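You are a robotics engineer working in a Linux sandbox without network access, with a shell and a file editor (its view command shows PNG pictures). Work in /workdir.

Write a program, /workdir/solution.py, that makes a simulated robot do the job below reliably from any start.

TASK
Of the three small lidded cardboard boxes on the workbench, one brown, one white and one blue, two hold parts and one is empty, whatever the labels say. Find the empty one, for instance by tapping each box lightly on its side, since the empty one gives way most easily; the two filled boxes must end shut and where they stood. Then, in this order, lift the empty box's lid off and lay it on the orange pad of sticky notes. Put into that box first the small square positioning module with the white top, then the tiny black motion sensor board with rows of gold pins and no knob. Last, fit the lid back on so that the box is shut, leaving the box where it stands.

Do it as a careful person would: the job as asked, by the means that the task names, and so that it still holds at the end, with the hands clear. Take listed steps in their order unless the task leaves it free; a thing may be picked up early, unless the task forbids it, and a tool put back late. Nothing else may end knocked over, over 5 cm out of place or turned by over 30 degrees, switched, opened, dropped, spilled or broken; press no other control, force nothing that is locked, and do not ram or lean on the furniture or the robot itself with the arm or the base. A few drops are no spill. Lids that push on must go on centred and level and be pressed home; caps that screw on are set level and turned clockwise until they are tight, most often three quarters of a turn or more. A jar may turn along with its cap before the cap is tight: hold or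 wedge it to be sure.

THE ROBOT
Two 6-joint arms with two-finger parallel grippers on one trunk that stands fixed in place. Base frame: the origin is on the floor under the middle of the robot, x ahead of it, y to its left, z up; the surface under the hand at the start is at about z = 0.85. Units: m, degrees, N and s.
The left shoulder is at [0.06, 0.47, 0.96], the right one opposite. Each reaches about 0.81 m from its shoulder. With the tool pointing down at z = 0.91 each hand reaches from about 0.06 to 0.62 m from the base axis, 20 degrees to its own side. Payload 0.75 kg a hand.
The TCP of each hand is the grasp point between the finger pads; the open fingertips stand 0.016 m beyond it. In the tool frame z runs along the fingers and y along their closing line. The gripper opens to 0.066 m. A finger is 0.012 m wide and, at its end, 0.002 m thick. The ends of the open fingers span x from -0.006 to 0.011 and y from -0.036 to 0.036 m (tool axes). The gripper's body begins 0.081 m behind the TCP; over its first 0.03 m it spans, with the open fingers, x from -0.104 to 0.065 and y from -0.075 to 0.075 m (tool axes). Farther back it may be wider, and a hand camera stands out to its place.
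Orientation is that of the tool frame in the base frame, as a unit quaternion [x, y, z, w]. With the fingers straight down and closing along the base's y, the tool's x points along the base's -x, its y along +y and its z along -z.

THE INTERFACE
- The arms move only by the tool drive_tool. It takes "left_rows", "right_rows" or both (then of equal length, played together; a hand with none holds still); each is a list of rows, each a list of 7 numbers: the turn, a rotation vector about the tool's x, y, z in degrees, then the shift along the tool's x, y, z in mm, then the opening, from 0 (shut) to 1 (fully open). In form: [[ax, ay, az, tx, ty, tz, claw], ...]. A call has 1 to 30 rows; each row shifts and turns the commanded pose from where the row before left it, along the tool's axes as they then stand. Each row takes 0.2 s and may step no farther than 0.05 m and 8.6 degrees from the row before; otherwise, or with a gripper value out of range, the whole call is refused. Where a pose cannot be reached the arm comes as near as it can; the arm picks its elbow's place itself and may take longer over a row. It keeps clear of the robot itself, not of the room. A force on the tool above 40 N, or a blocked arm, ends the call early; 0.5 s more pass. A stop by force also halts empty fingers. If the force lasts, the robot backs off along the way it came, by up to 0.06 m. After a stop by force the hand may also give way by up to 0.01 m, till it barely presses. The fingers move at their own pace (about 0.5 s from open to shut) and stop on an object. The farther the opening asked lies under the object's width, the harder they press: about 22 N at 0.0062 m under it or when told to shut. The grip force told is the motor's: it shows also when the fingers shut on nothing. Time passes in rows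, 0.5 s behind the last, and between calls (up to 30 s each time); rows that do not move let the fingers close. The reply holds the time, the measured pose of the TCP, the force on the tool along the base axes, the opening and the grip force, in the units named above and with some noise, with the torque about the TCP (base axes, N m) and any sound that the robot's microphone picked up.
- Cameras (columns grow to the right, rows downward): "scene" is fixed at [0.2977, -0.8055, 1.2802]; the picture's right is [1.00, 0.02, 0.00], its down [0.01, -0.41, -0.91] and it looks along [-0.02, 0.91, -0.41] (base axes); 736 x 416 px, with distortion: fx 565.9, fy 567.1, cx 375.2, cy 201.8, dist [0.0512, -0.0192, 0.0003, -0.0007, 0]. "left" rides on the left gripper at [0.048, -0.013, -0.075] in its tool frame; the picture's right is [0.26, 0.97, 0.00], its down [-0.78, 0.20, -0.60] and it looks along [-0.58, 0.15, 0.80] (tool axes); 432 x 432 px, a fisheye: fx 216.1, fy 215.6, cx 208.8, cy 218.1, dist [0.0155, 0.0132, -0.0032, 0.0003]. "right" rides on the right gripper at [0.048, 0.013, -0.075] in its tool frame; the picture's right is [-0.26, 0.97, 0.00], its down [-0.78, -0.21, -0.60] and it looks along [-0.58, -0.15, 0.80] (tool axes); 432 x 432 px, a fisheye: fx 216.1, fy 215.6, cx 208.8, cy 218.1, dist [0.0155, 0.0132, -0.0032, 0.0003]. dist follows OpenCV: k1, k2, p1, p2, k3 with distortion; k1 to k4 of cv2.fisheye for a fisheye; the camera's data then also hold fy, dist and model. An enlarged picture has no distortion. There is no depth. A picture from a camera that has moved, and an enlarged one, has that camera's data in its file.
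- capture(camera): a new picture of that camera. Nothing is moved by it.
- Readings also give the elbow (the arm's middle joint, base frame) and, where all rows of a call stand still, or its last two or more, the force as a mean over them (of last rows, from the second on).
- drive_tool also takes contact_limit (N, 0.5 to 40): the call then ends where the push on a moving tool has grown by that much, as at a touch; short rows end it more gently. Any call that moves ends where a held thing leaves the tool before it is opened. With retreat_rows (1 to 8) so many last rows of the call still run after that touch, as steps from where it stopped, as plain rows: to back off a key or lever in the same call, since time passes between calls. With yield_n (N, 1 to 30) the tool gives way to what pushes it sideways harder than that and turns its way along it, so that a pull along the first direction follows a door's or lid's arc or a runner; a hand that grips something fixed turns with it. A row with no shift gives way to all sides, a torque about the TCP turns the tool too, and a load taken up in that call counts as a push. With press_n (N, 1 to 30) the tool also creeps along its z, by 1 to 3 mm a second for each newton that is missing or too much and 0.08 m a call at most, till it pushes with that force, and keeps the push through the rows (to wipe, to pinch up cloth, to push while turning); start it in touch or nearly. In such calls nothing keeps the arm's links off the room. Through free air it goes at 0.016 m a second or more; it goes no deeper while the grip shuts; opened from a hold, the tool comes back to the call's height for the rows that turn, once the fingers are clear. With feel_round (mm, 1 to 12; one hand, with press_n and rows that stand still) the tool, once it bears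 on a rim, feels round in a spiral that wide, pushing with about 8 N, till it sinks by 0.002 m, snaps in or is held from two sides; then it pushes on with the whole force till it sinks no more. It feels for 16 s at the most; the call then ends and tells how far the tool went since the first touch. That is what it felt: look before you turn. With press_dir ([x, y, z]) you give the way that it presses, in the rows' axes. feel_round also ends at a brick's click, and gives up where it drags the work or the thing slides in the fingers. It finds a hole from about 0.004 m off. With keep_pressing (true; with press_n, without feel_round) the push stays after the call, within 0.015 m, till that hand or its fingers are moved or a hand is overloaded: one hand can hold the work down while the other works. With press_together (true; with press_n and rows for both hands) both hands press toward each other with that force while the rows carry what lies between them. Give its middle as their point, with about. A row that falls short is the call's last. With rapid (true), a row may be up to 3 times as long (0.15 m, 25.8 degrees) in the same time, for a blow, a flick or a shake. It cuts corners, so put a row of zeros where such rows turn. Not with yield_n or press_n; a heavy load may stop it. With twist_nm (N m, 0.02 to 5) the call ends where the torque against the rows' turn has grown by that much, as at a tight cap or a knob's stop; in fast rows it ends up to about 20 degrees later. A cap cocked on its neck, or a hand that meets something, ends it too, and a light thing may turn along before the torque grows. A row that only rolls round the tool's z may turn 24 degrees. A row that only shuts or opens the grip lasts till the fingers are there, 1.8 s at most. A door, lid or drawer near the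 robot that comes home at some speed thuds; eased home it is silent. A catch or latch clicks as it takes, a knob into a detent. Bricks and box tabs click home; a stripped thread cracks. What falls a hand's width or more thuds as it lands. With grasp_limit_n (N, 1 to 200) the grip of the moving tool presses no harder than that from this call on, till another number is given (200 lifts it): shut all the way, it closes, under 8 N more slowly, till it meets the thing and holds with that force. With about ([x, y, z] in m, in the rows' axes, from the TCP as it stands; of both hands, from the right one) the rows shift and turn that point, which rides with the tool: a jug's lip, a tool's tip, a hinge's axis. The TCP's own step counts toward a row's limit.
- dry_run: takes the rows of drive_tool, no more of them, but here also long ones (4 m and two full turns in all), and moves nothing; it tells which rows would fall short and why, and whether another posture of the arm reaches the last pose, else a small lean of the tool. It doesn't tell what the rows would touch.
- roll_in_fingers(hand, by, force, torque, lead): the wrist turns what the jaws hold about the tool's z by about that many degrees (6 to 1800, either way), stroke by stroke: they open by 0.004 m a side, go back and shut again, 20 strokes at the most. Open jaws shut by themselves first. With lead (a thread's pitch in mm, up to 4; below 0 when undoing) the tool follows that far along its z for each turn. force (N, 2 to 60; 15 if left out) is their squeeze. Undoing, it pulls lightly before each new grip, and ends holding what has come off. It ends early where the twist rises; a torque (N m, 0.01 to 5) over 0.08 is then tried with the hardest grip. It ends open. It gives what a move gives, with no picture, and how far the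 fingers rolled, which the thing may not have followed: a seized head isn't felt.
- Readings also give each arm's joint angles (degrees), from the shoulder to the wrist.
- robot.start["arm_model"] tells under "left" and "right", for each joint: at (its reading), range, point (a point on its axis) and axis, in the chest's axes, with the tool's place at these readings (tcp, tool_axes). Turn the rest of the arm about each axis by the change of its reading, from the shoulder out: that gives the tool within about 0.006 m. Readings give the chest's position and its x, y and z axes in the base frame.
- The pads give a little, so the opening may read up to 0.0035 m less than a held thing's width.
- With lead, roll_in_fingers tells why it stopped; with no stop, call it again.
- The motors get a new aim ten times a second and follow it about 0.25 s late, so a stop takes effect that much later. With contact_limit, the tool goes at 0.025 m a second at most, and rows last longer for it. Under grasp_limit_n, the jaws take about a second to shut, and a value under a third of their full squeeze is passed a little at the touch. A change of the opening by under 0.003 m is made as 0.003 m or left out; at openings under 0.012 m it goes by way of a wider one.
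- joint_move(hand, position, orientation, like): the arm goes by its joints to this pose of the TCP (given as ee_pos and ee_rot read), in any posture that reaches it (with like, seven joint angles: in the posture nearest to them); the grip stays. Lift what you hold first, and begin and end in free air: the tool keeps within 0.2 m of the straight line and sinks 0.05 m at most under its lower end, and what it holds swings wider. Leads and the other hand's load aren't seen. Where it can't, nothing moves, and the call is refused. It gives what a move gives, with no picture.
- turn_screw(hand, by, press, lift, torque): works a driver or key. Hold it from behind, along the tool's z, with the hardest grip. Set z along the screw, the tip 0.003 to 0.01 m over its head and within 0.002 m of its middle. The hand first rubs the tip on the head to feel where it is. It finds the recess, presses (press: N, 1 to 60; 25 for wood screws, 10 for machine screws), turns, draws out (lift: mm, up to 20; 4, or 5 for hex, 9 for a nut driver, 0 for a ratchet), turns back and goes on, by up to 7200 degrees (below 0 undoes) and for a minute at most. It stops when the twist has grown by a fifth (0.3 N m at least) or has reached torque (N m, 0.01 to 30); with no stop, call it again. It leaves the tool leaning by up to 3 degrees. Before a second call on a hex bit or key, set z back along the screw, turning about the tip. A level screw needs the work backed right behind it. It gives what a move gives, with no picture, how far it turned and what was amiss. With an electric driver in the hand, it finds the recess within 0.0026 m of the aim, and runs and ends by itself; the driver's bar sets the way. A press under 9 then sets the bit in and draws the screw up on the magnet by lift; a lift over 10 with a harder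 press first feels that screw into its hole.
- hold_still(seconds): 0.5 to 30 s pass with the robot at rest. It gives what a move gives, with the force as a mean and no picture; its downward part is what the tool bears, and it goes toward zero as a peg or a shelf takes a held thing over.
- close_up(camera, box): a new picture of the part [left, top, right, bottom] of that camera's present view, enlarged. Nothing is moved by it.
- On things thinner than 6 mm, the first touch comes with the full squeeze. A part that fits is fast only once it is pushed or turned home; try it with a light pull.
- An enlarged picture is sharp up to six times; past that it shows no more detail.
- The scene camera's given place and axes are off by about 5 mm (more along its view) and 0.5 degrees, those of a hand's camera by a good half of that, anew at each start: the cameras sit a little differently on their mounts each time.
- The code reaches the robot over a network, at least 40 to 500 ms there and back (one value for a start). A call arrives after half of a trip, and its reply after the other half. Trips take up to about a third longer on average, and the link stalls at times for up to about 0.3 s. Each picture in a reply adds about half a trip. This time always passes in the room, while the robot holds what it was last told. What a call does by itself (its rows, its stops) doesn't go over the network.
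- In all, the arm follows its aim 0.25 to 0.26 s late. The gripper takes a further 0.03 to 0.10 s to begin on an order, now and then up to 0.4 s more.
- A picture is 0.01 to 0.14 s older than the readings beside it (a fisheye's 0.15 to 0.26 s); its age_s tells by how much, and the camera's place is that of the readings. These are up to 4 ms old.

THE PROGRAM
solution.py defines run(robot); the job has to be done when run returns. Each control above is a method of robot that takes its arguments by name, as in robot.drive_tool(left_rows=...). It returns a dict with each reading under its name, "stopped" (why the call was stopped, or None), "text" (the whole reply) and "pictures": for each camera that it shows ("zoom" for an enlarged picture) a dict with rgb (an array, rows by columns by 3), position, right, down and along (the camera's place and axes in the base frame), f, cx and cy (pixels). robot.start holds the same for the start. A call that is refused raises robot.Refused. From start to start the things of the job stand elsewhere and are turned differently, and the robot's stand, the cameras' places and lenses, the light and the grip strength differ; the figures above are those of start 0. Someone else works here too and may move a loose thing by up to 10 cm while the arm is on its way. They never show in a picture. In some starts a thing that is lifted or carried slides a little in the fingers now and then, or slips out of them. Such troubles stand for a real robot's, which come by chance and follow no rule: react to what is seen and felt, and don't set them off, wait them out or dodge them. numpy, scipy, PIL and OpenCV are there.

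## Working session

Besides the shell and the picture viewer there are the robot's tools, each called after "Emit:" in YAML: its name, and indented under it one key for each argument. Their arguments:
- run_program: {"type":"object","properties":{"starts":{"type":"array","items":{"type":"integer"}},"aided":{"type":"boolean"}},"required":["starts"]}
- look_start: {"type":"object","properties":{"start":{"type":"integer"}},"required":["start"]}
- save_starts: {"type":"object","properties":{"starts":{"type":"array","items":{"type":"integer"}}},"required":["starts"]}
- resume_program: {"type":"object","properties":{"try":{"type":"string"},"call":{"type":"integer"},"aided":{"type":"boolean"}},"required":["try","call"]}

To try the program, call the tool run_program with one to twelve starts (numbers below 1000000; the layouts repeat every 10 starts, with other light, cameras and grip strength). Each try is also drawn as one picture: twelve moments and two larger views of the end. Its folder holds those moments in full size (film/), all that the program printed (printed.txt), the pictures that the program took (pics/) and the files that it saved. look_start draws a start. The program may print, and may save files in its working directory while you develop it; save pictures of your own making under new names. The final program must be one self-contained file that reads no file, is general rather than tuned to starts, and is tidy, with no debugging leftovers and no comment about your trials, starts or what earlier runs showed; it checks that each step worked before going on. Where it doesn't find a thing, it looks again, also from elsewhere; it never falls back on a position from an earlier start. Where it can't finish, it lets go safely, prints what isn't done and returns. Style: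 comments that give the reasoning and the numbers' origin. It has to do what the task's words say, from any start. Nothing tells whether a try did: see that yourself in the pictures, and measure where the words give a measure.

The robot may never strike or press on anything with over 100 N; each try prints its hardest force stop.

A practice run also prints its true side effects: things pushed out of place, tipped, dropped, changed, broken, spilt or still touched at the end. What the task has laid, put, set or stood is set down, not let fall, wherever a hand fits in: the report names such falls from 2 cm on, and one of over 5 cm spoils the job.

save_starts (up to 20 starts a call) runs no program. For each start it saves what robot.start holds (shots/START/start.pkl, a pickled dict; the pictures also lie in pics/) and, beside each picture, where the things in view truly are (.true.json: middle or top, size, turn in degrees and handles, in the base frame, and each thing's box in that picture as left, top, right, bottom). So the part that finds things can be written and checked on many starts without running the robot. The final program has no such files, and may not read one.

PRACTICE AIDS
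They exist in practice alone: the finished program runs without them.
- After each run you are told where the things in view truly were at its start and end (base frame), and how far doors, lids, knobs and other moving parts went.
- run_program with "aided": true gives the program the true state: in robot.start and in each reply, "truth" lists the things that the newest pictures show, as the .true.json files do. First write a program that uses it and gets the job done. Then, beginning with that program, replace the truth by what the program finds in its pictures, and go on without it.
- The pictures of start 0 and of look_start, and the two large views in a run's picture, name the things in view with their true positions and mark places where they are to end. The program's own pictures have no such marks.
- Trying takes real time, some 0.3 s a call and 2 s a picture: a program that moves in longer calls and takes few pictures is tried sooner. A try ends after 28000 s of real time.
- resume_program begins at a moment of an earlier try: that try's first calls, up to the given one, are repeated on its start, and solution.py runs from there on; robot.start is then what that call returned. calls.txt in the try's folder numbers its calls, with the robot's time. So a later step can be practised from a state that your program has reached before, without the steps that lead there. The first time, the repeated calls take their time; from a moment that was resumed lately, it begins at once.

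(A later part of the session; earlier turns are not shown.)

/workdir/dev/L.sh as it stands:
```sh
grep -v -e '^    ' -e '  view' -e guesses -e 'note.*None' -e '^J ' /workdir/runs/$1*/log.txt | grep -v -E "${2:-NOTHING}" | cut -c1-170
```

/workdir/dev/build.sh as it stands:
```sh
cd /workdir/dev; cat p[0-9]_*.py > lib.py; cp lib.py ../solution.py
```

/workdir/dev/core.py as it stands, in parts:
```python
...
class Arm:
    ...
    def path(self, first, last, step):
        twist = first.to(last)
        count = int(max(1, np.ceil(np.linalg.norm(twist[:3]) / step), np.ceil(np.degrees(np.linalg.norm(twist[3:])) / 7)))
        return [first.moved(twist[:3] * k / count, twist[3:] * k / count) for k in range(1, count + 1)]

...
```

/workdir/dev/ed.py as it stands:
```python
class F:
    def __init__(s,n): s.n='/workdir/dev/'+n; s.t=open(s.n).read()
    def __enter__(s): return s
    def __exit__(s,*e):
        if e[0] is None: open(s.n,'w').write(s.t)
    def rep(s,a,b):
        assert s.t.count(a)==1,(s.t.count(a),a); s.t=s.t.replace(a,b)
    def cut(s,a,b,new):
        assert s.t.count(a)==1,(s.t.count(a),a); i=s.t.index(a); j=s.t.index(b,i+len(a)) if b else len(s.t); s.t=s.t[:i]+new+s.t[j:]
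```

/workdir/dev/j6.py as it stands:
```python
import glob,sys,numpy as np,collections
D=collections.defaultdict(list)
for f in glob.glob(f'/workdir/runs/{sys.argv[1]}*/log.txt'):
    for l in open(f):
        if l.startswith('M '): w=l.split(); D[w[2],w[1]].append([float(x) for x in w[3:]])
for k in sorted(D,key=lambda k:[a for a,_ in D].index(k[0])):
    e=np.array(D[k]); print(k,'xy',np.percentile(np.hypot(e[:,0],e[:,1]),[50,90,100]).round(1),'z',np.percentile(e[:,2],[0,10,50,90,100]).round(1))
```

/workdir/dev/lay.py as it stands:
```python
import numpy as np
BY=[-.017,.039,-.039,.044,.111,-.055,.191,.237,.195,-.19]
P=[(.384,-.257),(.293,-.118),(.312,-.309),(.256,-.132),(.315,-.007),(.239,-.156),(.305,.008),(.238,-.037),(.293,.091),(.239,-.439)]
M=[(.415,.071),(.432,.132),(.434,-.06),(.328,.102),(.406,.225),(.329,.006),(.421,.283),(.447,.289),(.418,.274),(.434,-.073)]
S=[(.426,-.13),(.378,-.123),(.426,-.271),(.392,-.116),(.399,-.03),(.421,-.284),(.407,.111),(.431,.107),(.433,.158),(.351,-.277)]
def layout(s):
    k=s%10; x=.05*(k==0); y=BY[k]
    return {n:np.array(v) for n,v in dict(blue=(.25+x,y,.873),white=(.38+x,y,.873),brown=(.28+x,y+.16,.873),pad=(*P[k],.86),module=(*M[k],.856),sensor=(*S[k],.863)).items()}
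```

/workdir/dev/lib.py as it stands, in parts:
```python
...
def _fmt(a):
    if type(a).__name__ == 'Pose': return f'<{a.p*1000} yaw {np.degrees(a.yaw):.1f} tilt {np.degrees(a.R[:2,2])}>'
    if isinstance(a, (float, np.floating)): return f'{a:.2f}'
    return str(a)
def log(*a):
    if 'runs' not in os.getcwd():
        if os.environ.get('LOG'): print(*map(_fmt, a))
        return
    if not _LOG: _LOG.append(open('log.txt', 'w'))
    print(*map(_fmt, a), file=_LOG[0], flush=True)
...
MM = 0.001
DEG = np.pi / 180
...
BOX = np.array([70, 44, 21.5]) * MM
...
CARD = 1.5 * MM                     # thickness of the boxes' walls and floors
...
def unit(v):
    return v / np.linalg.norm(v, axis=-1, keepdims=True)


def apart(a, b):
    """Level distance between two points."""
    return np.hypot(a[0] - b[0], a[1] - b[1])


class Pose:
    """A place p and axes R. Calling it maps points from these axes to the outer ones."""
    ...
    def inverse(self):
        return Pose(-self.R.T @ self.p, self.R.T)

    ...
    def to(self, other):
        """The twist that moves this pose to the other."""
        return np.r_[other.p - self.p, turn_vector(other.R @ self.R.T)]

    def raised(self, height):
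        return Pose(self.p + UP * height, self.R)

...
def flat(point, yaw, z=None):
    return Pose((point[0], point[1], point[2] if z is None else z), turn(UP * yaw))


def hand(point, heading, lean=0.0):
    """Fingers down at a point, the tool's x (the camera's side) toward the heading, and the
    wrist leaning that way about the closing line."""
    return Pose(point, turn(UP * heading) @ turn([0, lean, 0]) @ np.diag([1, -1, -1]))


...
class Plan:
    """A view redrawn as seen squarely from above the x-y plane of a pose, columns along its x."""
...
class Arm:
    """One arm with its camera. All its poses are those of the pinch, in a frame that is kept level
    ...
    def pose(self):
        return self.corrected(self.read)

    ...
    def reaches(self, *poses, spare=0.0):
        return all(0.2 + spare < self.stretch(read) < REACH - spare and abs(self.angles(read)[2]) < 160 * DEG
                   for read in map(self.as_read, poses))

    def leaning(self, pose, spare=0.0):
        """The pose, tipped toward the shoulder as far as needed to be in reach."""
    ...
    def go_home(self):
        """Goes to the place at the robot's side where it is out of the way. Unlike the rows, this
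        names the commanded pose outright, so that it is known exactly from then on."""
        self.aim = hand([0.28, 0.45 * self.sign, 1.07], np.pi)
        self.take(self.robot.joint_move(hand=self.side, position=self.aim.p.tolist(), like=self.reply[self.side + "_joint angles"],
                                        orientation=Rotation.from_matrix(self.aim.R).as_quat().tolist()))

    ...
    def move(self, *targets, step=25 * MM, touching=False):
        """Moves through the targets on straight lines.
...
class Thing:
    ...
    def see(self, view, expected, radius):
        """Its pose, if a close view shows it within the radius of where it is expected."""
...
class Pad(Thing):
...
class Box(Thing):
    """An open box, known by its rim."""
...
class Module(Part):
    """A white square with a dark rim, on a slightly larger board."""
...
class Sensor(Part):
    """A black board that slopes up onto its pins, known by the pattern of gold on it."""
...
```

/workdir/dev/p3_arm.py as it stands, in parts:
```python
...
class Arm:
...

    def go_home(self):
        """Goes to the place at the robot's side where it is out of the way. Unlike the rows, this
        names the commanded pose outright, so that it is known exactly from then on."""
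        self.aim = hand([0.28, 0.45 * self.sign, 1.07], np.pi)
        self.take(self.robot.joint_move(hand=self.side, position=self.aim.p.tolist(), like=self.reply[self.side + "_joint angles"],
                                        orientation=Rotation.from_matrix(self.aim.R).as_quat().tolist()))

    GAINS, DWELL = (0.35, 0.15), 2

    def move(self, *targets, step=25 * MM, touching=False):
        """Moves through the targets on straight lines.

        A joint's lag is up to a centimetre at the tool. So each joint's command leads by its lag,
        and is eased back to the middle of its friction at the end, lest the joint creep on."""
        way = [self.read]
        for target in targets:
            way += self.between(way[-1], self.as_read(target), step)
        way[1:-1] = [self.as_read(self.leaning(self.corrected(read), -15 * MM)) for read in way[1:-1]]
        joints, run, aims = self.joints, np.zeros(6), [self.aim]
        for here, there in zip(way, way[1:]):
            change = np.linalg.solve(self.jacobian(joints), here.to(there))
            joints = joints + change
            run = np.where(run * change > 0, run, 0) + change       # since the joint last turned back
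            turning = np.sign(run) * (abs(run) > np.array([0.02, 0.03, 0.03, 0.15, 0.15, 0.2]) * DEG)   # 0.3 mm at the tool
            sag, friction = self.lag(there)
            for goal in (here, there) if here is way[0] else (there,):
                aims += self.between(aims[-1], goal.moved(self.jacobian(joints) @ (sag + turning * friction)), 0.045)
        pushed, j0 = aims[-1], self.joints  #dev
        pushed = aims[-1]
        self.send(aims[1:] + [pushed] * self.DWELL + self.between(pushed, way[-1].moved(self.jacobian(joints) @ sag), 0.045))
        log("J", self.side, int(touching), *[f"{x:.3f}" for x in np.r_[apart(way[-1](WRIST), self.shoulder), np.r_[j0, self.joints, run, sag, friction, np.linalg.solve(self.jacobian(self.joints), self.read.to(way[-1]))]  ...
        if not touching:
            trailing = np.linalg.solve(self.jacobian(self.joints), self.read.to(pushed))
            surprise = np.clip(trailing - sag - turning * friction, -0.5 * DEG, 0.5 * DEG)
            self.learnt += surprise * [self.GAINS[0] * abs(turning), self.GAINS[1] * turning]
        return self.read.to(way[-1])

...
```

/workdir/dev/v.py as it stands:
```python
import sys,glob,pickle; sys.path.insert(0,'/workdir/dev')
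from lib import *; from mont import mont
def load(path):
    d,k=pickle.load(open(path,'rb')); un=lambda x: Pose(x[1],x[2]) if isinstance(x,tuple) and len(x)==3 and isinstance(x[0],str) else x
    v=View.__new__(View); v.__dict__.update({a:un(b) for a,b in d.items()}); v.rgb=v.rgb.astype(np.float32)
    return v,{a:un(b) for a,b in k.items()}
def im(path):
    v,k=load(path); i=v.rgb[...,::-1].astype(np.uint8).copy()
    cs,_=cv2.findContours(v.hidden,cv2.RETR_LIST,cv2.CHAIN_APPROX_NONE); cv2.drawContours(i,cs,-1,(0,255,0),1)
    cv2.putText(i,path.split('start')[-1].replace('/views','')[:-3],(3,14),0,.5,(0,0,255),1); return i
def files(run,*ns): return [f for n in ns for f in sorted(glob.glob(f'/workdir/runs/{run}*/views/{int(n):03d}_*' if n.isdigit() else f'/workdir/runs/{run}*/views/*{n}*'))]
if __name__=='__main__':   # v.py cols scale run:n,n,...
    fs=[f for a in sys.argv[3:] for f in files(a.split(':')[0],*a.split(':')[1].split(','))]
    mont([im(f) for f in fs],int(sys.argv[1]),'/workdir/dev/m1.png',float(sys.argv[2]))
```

View /workdir/runs/023_start5/film.png

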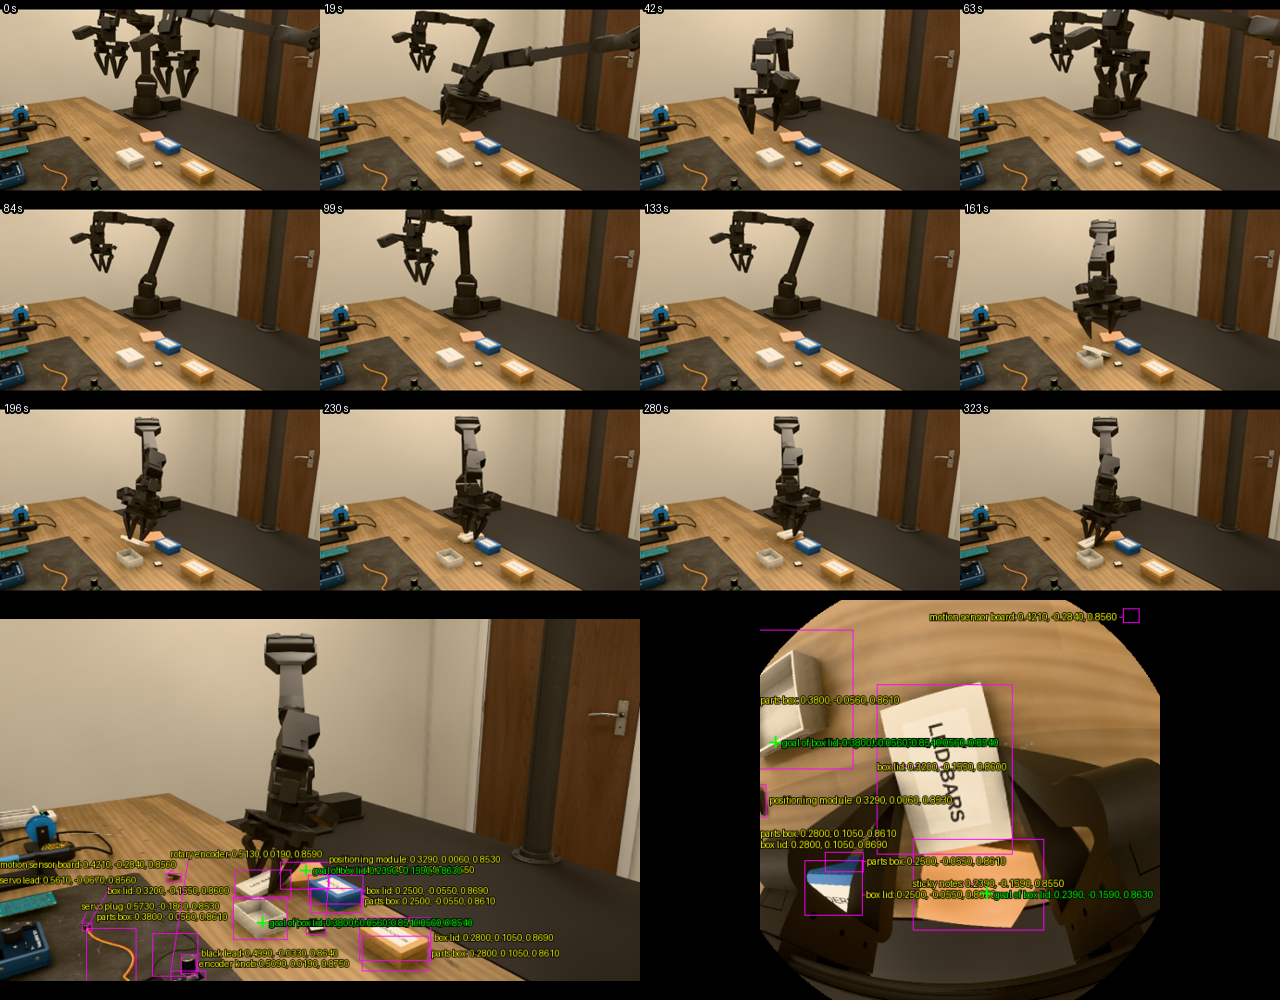

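```bash
cd /workdir; cat > dev/e_ctl.py <<'EOF'
import sys; sys.path.insert(0,'/workdir/dev')
from lib import *
def run(robot):
    rng=np.random.default_rng(int(os.getcwd().split('start')[-1]))
    arms=[Arm(robot,s) for s in('left','right')]
    for a in arms: a.go_home()
    for a in arms:
        for i in range(6):
            while 1:
                p=hand([rng.uniform(.24,.44),a.sign*rng.uniform(-.06,.33),.93],rng.uniform(0,2*np.pi))
                p=a.leaning(p,20*MM)
                if a.reaches(p,p.raised(-.03)) and p.tilt<25*DEG: break
            d=unit(rng.normal(size=3)*[1,1,0])
            for kind,(a.GAINS,a.DWELL) in enumerate((((.35,.15),2),((.35,.35),2),((.3,.2),5))):
                def M(tag,m): log('M',kind,tag,*(m[:3]/MM))
                M('aside',a.move(p@Pose([.03,-.04*a.sign,0]),step=.035)); M('above',a.move(p)); M('down',a.move(p.raised(-.018),step=.01))
                for k in range(3): M(f'again{k}',a.move(p.raised(-.018)))
                q=p.raised(-.028); M('down2',a.move(q,step=.005)); a.move(q)
                M('draw',a.move(Pose(q.p+d*.013,q.R),step=.003,touching=True))
                M('back',a.move(Pose(q.p+d*.008,q.R),step=.003,touching=True))
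                M('up',a.move(p))
        a.move(hand([0.28,0.45*a.sign,1.05],np.pi),step=.035)
EOF
cp dev/e_ctl.py solution.py;  sh dev/L.sh 023_start5 | sed -n '1,/open_if/p'; sh dev/L.sh 023_start6 note | sed -n '/STEP shut/,$p'
```

```text
STEP survey 0.00
calibrated left True [-0.   0.6  0.5]
  note white lid <[380.3 -66.2 881.1] yaw 92.0 tilt [1.1 3.3]> left level [2.9 1.9] rise -0.02
  note white lid <[377.4 -53.1 878.4] yaw 92.8 tilt [ 0.5 -0.4]> left level [3.2 1.3] rise -5.53
  note white lid <[378.6 -56.1 873.6] yaw 92.4 tilt [0.3 0.3]> left level [3.6 1.4] rise -6.09
roll left 2.01
calibrated right True [-2.6  0.8  0.2]
  note white lid <[369.  -56.3 877.7] yaw 85.1 tilt [ 3.  -1.3]> right level [-3.2 -0.9] rise -4.25
  note white lid <[376.3 -56.5 873.8] yaw 84.6 tilt [1.3 0.5]> right level [-3.9 -2. ] rise -4.22
  note white lid <[377.7 -61.  872.9] yaw 84.1 tilt [-0.8 -0.7]> right level [-3.6 -1. ] rise -4.07
roll right -6.52
  note brown lid <[278.8 103.  868.7] yaw 90.1 tilt [-0.  -0.4]> left level [2.2 1.2] rise -1.69
  note positioning module <[327.8   4.8 858.5] yaw 70.8 tilt [0. 0.]> left level [2.2 1.2] rise -1.69
  note motion sensor board <[ 416.7 -283.8  860.2] yaw 36.3 tilt [ 0. -0.]> right level [-2.5 -1. ] rise -4.07
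  note blue lid <[249.1 -57.5 876.2] yaw 90.1 tilt [0.  0.1]> left level [2.3 1.2] rise -4.69
  note pad of sticky notes <[239.3   7.7 849. ] yaw -0.2 tilt [ 1.2 -0.5]> left level [3.  0.1] rise 9.54
STEP open_if_empty white box 123.70
STEP shut white box 248.90
plan white lid 47.14 left <[306.    5.8 861.5] yaw -171.2 tilt [0. 0.]>
roll left 2.48
settle [ 0.2 -1.1  1.7] [-0.1 -0.1  0.2]
settle [-1.   0.8 -2. ] [ 0.2  0.2 -0.1]
settle [-0.2 -1.2  0.5] [-0.2  0.  -0.1]
settle [-0.7  0.4 -2.4] [-0.   0.3 -0.1]
settle [ 0.6 -0.8  1.4] [-0.1  0.  -0. ]
gripped white lid 48.00 <[-0.5  0.  -7.9] yaw -180.0 tilt [-0.   0.1]>
regard white lid <[-0.8  0.  -0.8] yaw 0.1 tilt [-0.5  0.3]>
regard white lid <[-0.6 -0.1  0.4] yaw -0.0 tilt [-0.3  0.1]>
settle [0.6 1.  0.6] [-0.  0.  0.]
settle [-0.9  0.6 -0.2] [-0.1 -0.   0.1]
  miss [ 0.2 -1.1  1.5]
  miss [-0.2  0.4 -2.5]
  miss [-0.5  0.3 -2.7]
  miss [-1.1  0.5 -5.6]
check white lid <[-0.2 -0.6  4.4] yaw 0.1 tilt [ 6.2 -0.1]>
TROUBLE the white lid does not sit right on the white box
STEP shut white box 306.30
plan white lid 10.02 left <[379.9 188.7 871.3] yaw 91.5 tilt [-0.1 -1.2]>
settle [-0.   0.4 -0.1] [-0.2  0.  -0.2]
gripped white lid 48.00 <[ 1.   0.  -6.1] yaw 0.2 tilt [5.2 0.1]>
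regard white lid <[ 0.1  0.  -1.2] yaw 0.2 tilt [ 0.6 -0.3]>
regard white lid <[0. 0. 0.] yaw 0.0 tilt [-0.   0.1]>
settle [ 1.2 -1.1  2.9] [-0.5 -0.3 -0.2]
settle [-0.9  1.7 -2.2] [ 0.3  0.1 -0.2]
settle [-0.6  0.6 -1. ] [ 0.2  0.  -0. ]
settle [0.3 0.1 0.3] [ 0.1 -0.1  0.1]
  miss [ 0.9 -0.7 -0.2]
  miss [-0.   0.3 -0.2]
  miss [-0.3  0.9 -1. ]
  miss [-0.1  0.8 -2.7]
check white lid <[-1.   0.   0.7] yaw -0.2 tilt [-0.5  0.2]>
STEP park 359.30
```

Emit:
run_program:
  starts: [5,6]

```text
start 5: the program ran to its end; ended at 921 s after 407 calls; force stops 0; side effects: none; picture: runs/024_start5/film.png
truly, at the start (base frame, m): 
truly, at the end (base frame, m): box lid middle [0.38, -0.055, 0.869], turned -90.0 degrees; sticky notes middle [0.239, -0.156, 0.855], turned -21.0 degrees; positioning module middle [0.329, 0.006, 0.853], turned 70.0 degrees; parts box middle [0.38, -0.055, 0.861], turned -90.0 degrees; motion sensor board middle [0.421, -0.284, 0.856], turned -56.0 degrees; probe lead middle [0.542, 0.524, 0.857]; brass tip cleaner middle [0.56, -0.51, 0.863], turned -90.0 degrees; solder wire middle [0.538, -0.602, 0.876]; iron cord middle [0.552, -0.582, 0.857]; solder spool middle [0.57, -0.605, 0.888], turned to -0.0 degrees (shut 0.0, open 360.0); soldering iron middle [0.629, -0.425, 0.891], turned 0.0 degrees; solder reel stand middle [0.57, -0.605, 0.874], turned -90.0 degrees; box lid middle [0.28, 0.105, 0.869], turned -90.0 degrees; parts box middle [0.28, 0.105, 0.861], turned -90.0 degrees; iron rest middle [0.657, -0.425, 0.876], turned -90.0 degrees; red lead middle [0.503, 0.145, 0.865]
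truly, parts that move: servo tester switch turns from -12 (shut) to 12 (open) degrees: -12 at the start, -12 to -12 on the way, -12 at the end; encoder knob turns from 0 (shut) to 360 (open) degrees: 0 at the start, 0 to 0 on the way, 0 at the end; servo tester dial turns from -90 (shut) to 90 (open) degrees: 0 at the start, 0 to 0 on the way, 0 at the end; solder spool turns from 0 (shut) to 360 (open) degrees: -0 at the start, -0 to -0 on the way, -0 at the end

start 6: the program ran to its end; ended at 926 s after 401 calls; force stops 0; side effects: none; picture: runs/024_start6/film.png
truly, at the start (base frame, m): 
truly, at the end (base frame, m): box lid middle [0.38, 0.191, 0.869], turned -90.0 degrees; sticky notes middle [0.305, 0.008, 0.855], turned -172.0 degrees; positioning module middle [0.421, 0.283, 0.853], turned -79.0 degrees; parts box middle [0.38, 0.191, 0.861], turned -90.0 degrees; motion sensor board middle [0.407, 0.111, 0.856], turned 137.0 degrees; box lid middle [0.28, 0.351, 0.869], turned -90.0 degrees; parts box middle [0.28, 0.351, 0.861], turned -90.0 degrees; box lid middle [0.25, 0.191, 0.869], turned -90.0 degrees; probe lead middle [0.542, 0.474, 0.857]; parts box middle [0.25, 0.191, 0.861], turned -90.0 degrees; brass tip cleaner middle [0.56, -0.56, 0.863], turned -90.0 degrees; soldering iron middle [0.629, -0.475, 0.891], turned 0.0 degrees; solder wire middle [0.538, -0.652, 0.876]; iron cord middle [0.551, -0.632, 0.857]; probe lead middle [0.61, 0.445, 0.86]; solder spool middle [0.57, -0.655, 0.888], turned to -0.0 degrees (shut 0.0, open 360.0)
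truly, parts that move: solder spool turns from 0 (shut) to 360 (open) degrees: -0 at the start, -0 to -0 on the way, -0 at the end; encoder knob turns from 0 (shut) to 360 (open) degrees: 0 at the start, 0 to 0 on the way, 0 at the end; servo tester switch turns from -12 (shut) to 12 (open) degrees: -12 at the start, -12 to -12 on the way, -12 at the end; servo tester dial turns from -90 (shut) to 90 (open) degrees: 0 at the start, 0 to 0 on the way, 0 at the end
```

```bash
cd /workdir; python3 dev/j6.py 024
```

```text
('aside', '0') xy [1.7 4.6 8.1] z [-6.  -2.8 -0.6  0.6  2.8]
('aside', '1') xy [1.6 2.3 3.3] z [-5.2 -1.6  0.1  1.8  3.1]
('aside', '2') xy [1.5 2.8 3.1] z [-4.8 -2.5 -0.5  1.8  2.8]
('above', '0') xy [1.9 3.3 5.5] z [-3.2 -1.9 -0.4  2.6 20.8]
('above', '1') xy [1.3 2.2 5.6] z [-2.8 -2.  -0.1  2.5  8.1]
('above', '2') xy [1.2 2.1 2.2] z [-2.4 -2.2 -0.5  1.2  1.6]
('down', '0') xy [1.  2.6 5.1] z [-3.7 -1.1 -0.   2.1  5.9]
('down', '1') xy [1.1 1.6 2.4] z [-2.4 -1.4  0.6  3.4  5.2]
('down', '2') xy [0.9 1.5 1.8] z [-3.2 -1.5  0.2  2.6  3.1]
('again0', '0') xy [0.8 2.2 5.5] z [-3.8 -1.6  0.4  2.8  3.4]
('again0', '1') xy [0.8 1.7 2.7] z [-3.3 -2.1 -0.1  1.3  5.3]
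('again0', '2') xy [0.7 1.4 3.6] z [-3.7 -1.5  0.   1.4  2.4]
('again1', '0') xy [0.9 2.1 4.3] z [-3.5 -0.6  0.4  2.9  3.5]
('again1', '1') xy [0.8 1.5 3.2] z [-2.6 -1.6 -0.1  1.7  4.3]
('again1', '2') xy [0.7 1.  2.8] z [-2.9 -1.8  0.   1.   1.8]
('again2', '0') xy [1.  1.7 2.5] z [-2.9 -2.1 -0.1  1.6  2.8]
('again2', '1') xy [1.  1.6 1.9] z [-4.5 -1.3 -0.1  2.   5.1]
('again2', '2') xy [0.5 1.3 2.5] z [-2.9 -1.5 -0.   1.1  3.3]
('down2', '0') xy [0.9 1.5 2.1] z [-2.4 -1.   0.6  2.4  7.5]
('down2', '1') xy [0.8 1.5 1.9] z [-2.1 -1.5  0.1  1.5  2.9]
('down2', '2') xy [0.8 1.2 1.7] z [-2.  -0.8  0.4  1.8  2.2]
('draw', '0') xy [1.3 1.6 1.9] z [-3.8 -2.2  0.2  1.6  2.7]
('draw', '1') xy [1.  1.8 2.4] z [-1.5 -0.9  0.5  1.6  2.8]
('draw', '2') xy [0.9 1.9 2.6] z [-1.5 -1.1 -0.2  1.1  1.4]
('back', '0') xy [1.1 1.9 2.7] z [-3.  -1.8  0.   1.3  1.3]
('back', '1') xy [1.1 1.7 2.3] z [-3.4 -1.5 -0.2  1.1  1.8]
('back', '2') xy [1.2 1.8 1.9] z [-1.5 -1.2  0.2  2.1  2.4]
('up', '0') xy [1.2 1.8 2.2] z [-8.7 -2.1 -0.4  1.1  2.6]
('up', '1') xy [1.3 1.9 2.8] z [-4.9 -2.2 -0.4  2.6  5.4]
('up', '2') xy [1.3 2.  2.3] z [-2.6 -1.7  0.4  1.9  3.4]
```

```bash
cd /workdir/dev; cat > /tmp/e1.py <<'EOF'
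import sys; sys.path.insert(0,'/workdir/dev')
from ed import F
with F('p3_arm.py') as f:
    f.rep('    GAINS, DWELL = (0.35, 0.15), 2\n\n','')
    f.rep('self.learnt += surprise * [self.GAINS[0] * abs(turning), self.GAINS[1] * turning]','self.learnt = np.clip(self.learnt + surprise * [0.3 * abs(turning), 0.2 * turning], -0.5 * DEG, 0.5 * DEG)')
    f.rep('[pushed] * self.DWELL','[pushed] * 5')
    f.rep('        pushed, j0 = aims[-1], self.joints  #dev\n','')
    f.cut('        log("J"','        if not touching','        log("  miss", self.read.to(way[-1])[:3] / MM, int(touching))\n')
EOF
python3 /tmp/e1.py; sh build.sh
cat > t13.py <<'EOF'
# all scan views x one thing kind: quality for true and false places
from v import *
from lay import layout
import lib,time,multiprocessing as mp
kind=sys.argv[1]
def mk(): return Pad('pad',.86) if kind=='pad' else Module('m') if kind=='module' else Sensor('s') if kind=='sensor' else Box(kind).lid
def job(f):
    v,k=load(f); t=mk(); t.enough=.5; L=layout(int(f.split('start')[1].split('/')[0])); pt=k['point']
    p=t.see(v,Pose(pt),.015)
    return f,apart(pt,L[kind]),p,t.quality
fs=[f for r in sys.argv[3:] for f in sorted(glob.glob(f'/workdir/runs/{r}*/views/*scan*{sys.argv[2]}*'))]
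print(len(fs))
for f,d,p,q in mp.Pool(2).map(job,fs):
    if p or d<.025: print(f.split('runs/')[1].replace('/views','')[:16],f'd{d*1000:4.0f} q{q:.2f}',p and lib._fmt(p))
EOF
python3 t13.py pad pad 016 017_start2 018 023
```

```text
37
016_start0/011_s d   5 q1.00 <[ 382.8 -254.6  858.2] yaw 34.7 tilt [-0.1 -0.9]>
016_start0/014_s d   9 q1.00 <[ 377.6 -251.4  859.8] yaw 34.5 tilt [-0.3 -0.7]>
016_start0/021_s d 406 q0.75 <[344.1 144.3 864.6] yaw -0.3 tilt [ 0.4 -0.3]>
016_start0/022_s d 335 q0.66 <[296.4  69.4 860.9] yaw 88.3 tilt [-0.3 -5.6]>
016_start0/029_s d   3 q1.00 <[ 386.7 -257.4  855.8] yaw 34.1 tilt [ 0.8 -0.7]>
017_start2/015_s d 263 q0.71 <[376.4 -49.3 867.8] yaw 87.8 tilt [ 0.2 -0.2]>
017_start2/016_s d 424 q0.64 <[282.3 117.1 864.8] yaw -2.6 tilt [-12.7  -0.4]>
017_start2/035_s d   5 q0.99 <[ 315.2 -313.2  858.6] yaw 52.6 tilt [-0.9  0.5]>
018_start1/013_s d 324 q0.72 <[274.3 196.9 879.6] yaw -0.2 tilt [-0.3  5.1]>
018_start1/015_s d 239 q0.51 <[266.  116.1 874.9] yaw -0.4 tilt [-9.7  2. ]>
018_start1/024_s d   4 q0.95 <[ 289.9 -117.   858.9] yaw 56.9 tilt [ 1.2 -1. ]>
018_start3/015_s d 352 q0.72 <[273.5 226.5 852.2] yaw -2.2 tilt [-0.7 -6.2]>
018_start3/016_s d 267 q0.66 <[250.1 134.  857.2] yaw 88.6 tilt [7.4 0.9]>
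018_start3/028_s d 343 q0.76 <[286.5 212.7 865.6] yaw 88.0 tilt [-0.4  0.7]>
018_start3/034_s d 374 q0.67 <[ 509.4 -403.   860. ] yaw 5.6 tilt [-2.3 -7.3]>
018_start3/040_s d  27 q0.99 <[ 258.5 -119.4  853.3] yaw 65.9 tilt [-0.7 -0.6]>
018_start4/013_s d   3 q1.00 <[312.5  -3.6 855.9] yaw 22.9 tilt [ 0.5 -0.5]>
018_start5/016_s d 261 q0.70 <[263.9 101.2 867.7] yaw 1.6 tilt [1.  1.8]>
018_start5/025_s d  13 q1.00 <[ 241.7 -168.6  858.5] yaw 71.4 tilt [0.5 0.6]>
023_start5/016_s d 260 q0.69 <[277.6 103.6 869.9] yaw 0.3 tilt [0.9 7.4]>
023_start5/024_s d 171 q0.74 <[378.8 -60.2 866.5] yaw 1.9 tilt [ 1.2 -1.1]>
023_start5/051_s d 175 q0.80 <[239.3   7.7 849. ] yaw -0.2 tilt [ 1.2 -0.5]>
023_start5/064_s d 175 q0.67 <[240.7  18.5 858.5] yaw 1.8 tilt [-4.1  6.9]>
023_start5/065_s d 263 q0.76 <[276.2 112.6 856.7] yaw -1.9 tilt [-1.9  3. ]>
023_start5/067_s d 163 q0.83 <[375.5 -73.  862.1] yaw 0.5 tilt [-2.5 -1.1]>
023_start6/008_s d   8 q1.00 <[310.2   3.8 858.1] yaw 5.2 tilt [0.4 1. ]>
```

```bash
cd /workdir/dev; (time python3 t13.py module '[pm]o[st]i' 016 017_start2 018 023) 2>&1 | awk '{print}' | cut -c1-110 | head -70
```

```text
372
016_start0/023_s d   3 q0.98 <[414.   70.7 864.9] yaw 17.8 tilt [0. 0.]>
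016_start0/030_s d  10 q1.00 <[407.8  68.4 859.5] yaw 22.2 tilt [0. 0.]>
016_start0/036_s d   2 q1.00 <[418.6  68.7 855.4] yaw 18.0 tilt [0. 0.]>
016_start0/059_s d  59 q1.00 <[406.  130.  853.4] yaw 16.5 tilt [0. 0.]>
016_start0/144_s d 192 q0.58 <[242.5 -15.7 849.7] yaw 88.5 tilt [0. 0.]>
016_start0/164_s d 197 q0.60 <[258.  177.1 865.5] yaw 1.7 tilt [0. 0.]>
016_start0/243_s d 300 q0.55 <[ 253.6 -179.9  869.7] yaw 88.1 tilt [0. 0.]>
016_start0/249_s d 196 q0.55 <[249.5 172.4 852.2] yaw 89.4 tilt [0. 0.]>
016_start0/326_s d 303 q0.53 <[ 255.8 -181.4  875.5] yaw 88.3 tilt [0. 0.]>
016_start0/334_s d 197 q0.57 <[254.5 174.4 861.2] yaw 3.0 tilt [0. 0.]>
016_start0/418_s d 195 q0.56 <[260.4 177.  867.5] yaw 88.6 tilt [0. 0.]>
017_start2/017_s d  16 q1.00 <[426.3 -69.2 856.8] yaw 83.8 tilt [0. 0.]>
017_start2/026_s d   0 q1.00 <[436.  -58.6 852.1] yaw -3.7 tilt [0. 0.]>
018_start1/016_s d   2 q0.50 None
018_start1/034_s d   3 q1.00 <[433.3 132.6 850.4] yaw 40.8 tilt [0. 0.]>
018_start3/018_s d   6 q1.00 <[332.  113.  856.4] yaw 40.4 tilt [0. 0.]>
018_start4/014_s d   7 q1.00 <[411.5 226.2 855. ] yaw 79.4 tilt [0. 0.]>
018_start5/018_s d   2 q1.00 <[329.4   4.3 858.5] yaw 72.0 tilt [0. 0.]>
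018_start5/026_s d  11 q1.00 <[328.2 -10.6 855.9] yaw 72.8 tilt [0. 0.]>
023_start5/017_s d   2 q1.00 <[327.8   4.8 858.5] yaw 70.8 tilt [0. 0.]>
023_start5/025_s d  11 q1.00 <[323.   -1.8 859.5] yaw 72.4 tilt [0. 0.]>
023_start6/032_s d   4 q1.00 <[422.9 280.3 854.2] yaw 9.2 tilt [0. 0.]>

real	1m35.299s
user	3m6.565s
sys	0m2.216s
```

```bash
cd /workdir/dev; sed -n 1,40p ex2.py | cut -c1-200; ls ../runs/014_start2/*.pkl | xargs -n1 basename | tr '\n' ' '; sh L.sh 016_start0 'settle' | sed -n '/put_in motion/,$p' | head -30
```

```text
from lib import *
from lay import layout
import pickle,os
np.set_printoptions(precision=1,suppress=True,linewidth=160)
def start_no(): return int(os.getcwd().split('start')[-1].split('_')[0].split('/')[0])
def fmt(p): return f'{p.p*1000} yaw {np.degrees(p.yaw):.1f} tilt {np.degrees(p.R[:2,2])}'
def keep(name,v,**k):
    v2=View.__new__(View); v2.__dict__.update(v.__dict__); v2.rgb=v.rgb.astype(np.uint8)
    pickle.dump(dict(view=v2,**k),open(name+'.pkl','wb'))
def load(path):
    d=pickle.load(open(path,'rb')); d['view'].rgb=d['view'].rgb.astype(np.float32); return d
def park(a): a.move(hand([.28,.45*a.sign,1.05],np.pi),step=.04)
def sight(a,size,guess,inner=None,margin=.015):
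    v=a.close_view(guess(block(size)),margin)
    sc,p=find_rectangles(v,guess.p,.02,size,.0008)[0]
    p,q=fit_outline([v],block_outline(size,inner),p.spun_toward(guess))
    return v,p,q,sc
def fit_lid(arm,grip,box,log=print):
    corner=np.r_[np.sign(box.inverse()(arm.shoulder)[:2]),0]
    axis=unit(np.cross(UP,corner*BOX[[1,0,2]])); rim=corner*BOX/2
    def at(off,depth,tilt):
        return box@Pose(rim+corner*off*MM-UP*depth*MM,turn(axis*tilt*DEG))@Pose(UP*LID[2]-rim)@grip.inverse()
    def miss(t): return box.R.T@arm.pose.to(t)[:3]*1000*[corner[0],corner[1],1]
    arm.move(at(6,-15,11))
    ok=arm.settle(at(6,-5,11),2*MM); m=[miss(at(6,-5,11))]
    arm.move(at(6,3.5,11),step=.005); m.append(miss(at(6,3.5,11)))
    arm.move(at(-2,3.5,11),step=.003); m.append(miss(at(-2,3.5,11)))
    arm.move(*[at(-2-4*k,3.5+1.5*k,11*(1-k)) for k in np.linspace(0,1,7)[1:]]); m.append(miss(at(-6,5,0)))
    arm.move(at(0,5.5,0),step=.004); m.append(miss(at(0,5.5,0)))
    arm.move(at(0,9,0),step=.004); m.append(miss(at(0,9,0)))
    log('   miss',ok,*m)
blue_after.pkl blue_far.pkl blue_held.pkl blue_near.pkl blue_open.pkl brown_after.pkl brown_far.pkl brown_held.pkl brown_near.pkl brown_open.pkl module0.pkl module1.pkl module_surveyright1.pkl module_wide0.pkl module_wide1.pkl module_wide2.pkl pad0.pkl pad1.pkl pad_wide0.pkl pad_wide1.pkl pad_wide2.pkl sensor0.pkl sensor1.pkl sensor_surveyright0.pkl sensor_wide0.pkl sensor_wide1.pkl sensor_wide2.pkl survey_left0.pkl survey_left1.pkl survey_right0.pkl survey_right1.pkl white_after.pkl white_far.pkl white_held.pkl white_near.pkl white_open.pkl STEP put_in motion sensor board white box 332.20
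plan motion sensor board 12.14 right <[ 418.6 -129.7  859.9] yaw 163.6 tilt [ 7.2 -2.1]>
  note motion sensor board <[ 425.3 -133.9  856.8] yaw 161.0 tilt [0. 0.]> right level [-3.2 -0.4] rise -1.39
  note motion sensor board <[ 425.5 -134.1  857.2] yaw 160.6 tilt [0. 0.]> right level [-3.2 -0.4] rise -1.39
gripped motion sensor board 17.20 <[-2.7  0.  -1.7] yaw 0.1 tilt [-7.8 -0.1]>
regard motion sensor board <[-2.   0.1 -2.1] yaw 0.0 tilt [-0.4  0.1]>
TROUBLE the white box is not where it was
STEP put_in motion sensor board white box 369.80
TROUBLE the right hand stays 14 mm off its aim
STEP put_in motion sensor board white box 394.40
TROUBLE the right hand stays 13 mm off its aim
STEP put_in motion sensor board white box 412.70
  note white box <[439.5 -11.  870.9] yaw 91.2 tilt [0.  0.1]> right level [-3.1 -0.4] rise -0.85
plan motion sensor board 39.30 right <[418.1 -56.4 851.7] yaw 92.1 tilt [-1.  16.7]>
TROUBLE the motion sensor board is not where it was
STEP put_in motion sensor board white box 533.00
  note white box <[441.1 -12.3 872.5] yaw 90.5 tilt [ 0.2 -0. ]> right level [-3.3 -0.5] rise -1.90
  contents white box 0.88 0.171 -14.38
TROUBLE not found: motion sensor board
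STEP put_in motion sensor board white box 744.20
  note white box <[442.1 -12.4 872.7] yaw 90.6 tilt [-0.2  0.1]> right level [-3.1 -0.5] rise -3.00
  contents white box 0.89 0.174 -15.04
TROUBLE not found: motion sensor board
STEP put_in motion sensor board white box 943.80
  note white box <[442.1 -12.4 870.2] yaw 90.7 tilt [-0.1 -0. ]> right level [-3.  -0.4] rise -1.73
  contents white box 0.91 0.178 -15.82
TROUBLE not found: motion sensor board
STEP put_in motion sensor board white box 1143.20
  note white box <[441.9 -12.4 871.3] yaw 90.5 tilt [0. 0.]> right level [-3.1 -0.4] rise -1.51
  contents white box 0.91 0.173 -16.21
```

```bash
cd /workdir/dev
cat > t14.py <<'EOF'
from v import *
import lib, lib_old
from lib import *
def share(v,pose):
    plan = Plan(v, pose.raised(CARD - BOX[2]), BOX[:2] / 2 - 2 * CARD, 0.5 * MM)
    eye = pose.inverse()(v.pose.p)
    at_rim = eye[:2] + (plan.local - eye[:2]) * eye[2] / (eye[2] + BOX[2] - CARD)
    seen = plan.shown & (abs(at_rim) < BOX[:2] / 2 - 2.5 * CARD).all(-1)
    tone = np.log(cv2.GaussianBlur(plan.rgb, (0, 0), 1) + 20)
    g=np.linalg.norm(np.gradient(tone, axis=(0, 1)), axis=0).max(2)
    return f'seen {seen.mean():.2f} '+' '.join(f'{((g>t)&seen).sum()/seen.sum():.3f}' for t in(.06,.08,.1,.13))
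for f in sorted(glob.glob('/workdir/runs/014*/*_open.pkl')):
    d=pickle.load(open(f,'rb')); v=d['view']; v.rgb=v.rgb.astype(np.float32); c=f.split('/')[-1].split('_')[0]
    e=[x for x in d.values() if type(x).__name__=='Pose'][0]; b=Box(c); b.rest=None
    p=b.see(v,flat(e.p,e.yaw,.8715),.015); print(f[22:-9],p and (f'{b.quality:.2f}',share(v,p)))
for r in('017_start2','018_start[145]','023'):
  for f in sorted(glob.glob(f'/workdir/runs/{r}*/views/*look*box*')):
    v,k=load(f); b=Box('white'); p=b.see(v,k['expected'],.02); print(f[14:38],p and share(v,p))
EOF
python3 t14.py
```

```text
t0/blue ('1.00', 'seen 0.88 0.595 0.502 0.434 0.350')
t0/brown ('1.00', 'seen 0.86 0.438 0.333 0.269 0.218')
t0/white ('1.00', 'seen 0.83 0.004 0.000 0.000 0.000')
t1/blue ('1.00', 'seen 0.90 0.554 0.489 0.440 0.386')
t1/brown ('1.00', 'seen 0.88 0.402 0.331 0.276 0.221')
t1/white ('0.98', 'seen 0.90 0.000 0.000 0.000 0.000')
t2/blue ('1.00', 'seen 0.88 0.596 0.523 0.479 0.425')
t2/brown ('1.00', 'seen 0.86 0.400 0.305 0.257 0.209')
t2/white ('1.00', 'seen 0.88 0.004 0.000 0.000 0.000')
t3/blue ('1.00', 'seen 0.88 0.560 0.468 0.409 0.348')
t3/brown ('1.00', 'seen 0.87 0.398 0.326 0.275 0.215')
t3/white ('1.00', 'seen 0.89 0.000 0.000 0.000 0.000')
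t4/blue ('1.00', 'seen 0.90 0.593 0.504 0.459 0.390')
t4/brown ('1.00', 'seen 0.90 0.435 0.342 0.292 0.247')
t4/white ('1.00', 'seen 0.90 0.004 0.000 0.000 0.000')
t5/blue ('0.99', 'seen 0.87 0.599 0.526 0.474 0.412')
t5/brown ('1.00', 'seen 0.87 0.422 0.343 0.295 0.243')
t5/white ('1.00', 'seen 0.89 0.012 0.001 0.000 0.000')
t7/blue ('1.00', 'seen 0.87 0.566 0.527 0.492 0.437')
t8/blue ('1.00', 'seen 0.88 0.604 0.531 0.482 0.422')
t8/brown ('1.00', 'seen 0.88 0.424 0.355 0.312 0.266')
t8/white ('1.00', 'seen 0.88 0.002 0.000 0.000 0.000')
t9/blue ('1.00', 'seen 0.88 0.611 0.555 0.517 0.460')
t9/brown ('1.00', 'seen 0.88 0.442 0.342 0.303 0.258')
t9/white ('1.00', 'seen 0.90 0.017 0.000 0.000 0.000')
017_start2/views/045_loo seen 0.84 0.068 0.034 0.012 0.007
017_start2/views/053_loo seen 0.97 0.036 0.015 0.009 0.003
017_start2/views/055_loo seen 0.99 0.190 0.154 0.133 0.114
017_start2/views/059_loo seen 0.99 0.210 0.171 0.139 0.117
017_start2/views/061_loo seen 0.97 0.355 0.296 0.244 0.185
017_start2/views/065_loo seen 0.86 0.390 0.315 0.246 0.177
018_start1/views/049_loo seen 0.86 0.057 0.021 0.006 0.004
018_start1/views/057_loo seen 1.00 0.073 0.050 0.036 0.019
018_start1/views/059_loo seen 0.97 0.192 0.155 0.131 0.108
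018_start1/views/063_loo seen 0.98 0.163 0.125 0.107 0.092
018_start1/views/065_loo seen 0.97 0.371 0.314 0.268 0.214
018_start1/views/069_loo seen 0.86 0.361 0.272 0.202 0.123
018_start1/views/076_loo seen 0.86 0.366 0.283 0.211 0.127
018_start1/views/082_loo seen 0.86 0.375 0.298 0.234 0.155
018_start1/views/088_loo seen 0.75 0.410 0.331 0.257 0.173
018_start4/views/019_loo seen 0.87 0.092 0.065 0.046 0.025
018_start4/views/027_loo seen 0.99 0.032 0.013 0.007 0.000
018_start4/views/029_loo seen 0.99 0.192 0.161 0.133 0.105
018_start4/views/033_loo seen 0.86 0.167 0.139 0.114 0.094
018_start4/views/035_loo seen 0.99 0.348 0.300 0.254 0.195
018_start4/views/039_loo seen 0.87 0.397 0.337 0.292 0.219
018_start5/views/054_loo seen 0.86 0.071 0.035 0.012 0.006
018_start5/views/066_loo seen 0.96 0.027 0.015 0.008 0.001
018_start5/views/068_loo seen 0.99 0.189 0.155 0.135 0.115
018_start5/views/072_loo seen 1.00 0.202 0.161 0.134 0.114
018_start5/views/074_loo seen 0.99 0.370 0.316 0.276 0.229
018_start5/views/078_loo seen 0.87 0.428 0.351 0.287 0.213
023_start5/views/060_loo seen 0.86 0.071 0.033 0.009 0.004
023_start6/views/036_loo seen 0.86 0.058 0.023 0.013 0.006
023_start6/views/044_loo seen 0.99 0.054 0.029 0.011 0.006
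023_start6/views/046_loo seen 1.00 0.187 0.150 0.131 0.105
023_start6/views/050_loo seen 1.00 0.166 0.128 0.110 0.096
023_start6/views/052_loo seen 0.99 0.375 0.311 0.269 0.215
023_start6/views/056_loo seen 0.86 0.397 0.321 0.258 0.181
023_start6/views/062_loo seen 0.86 0.362 0.315 0.278 0.216
```

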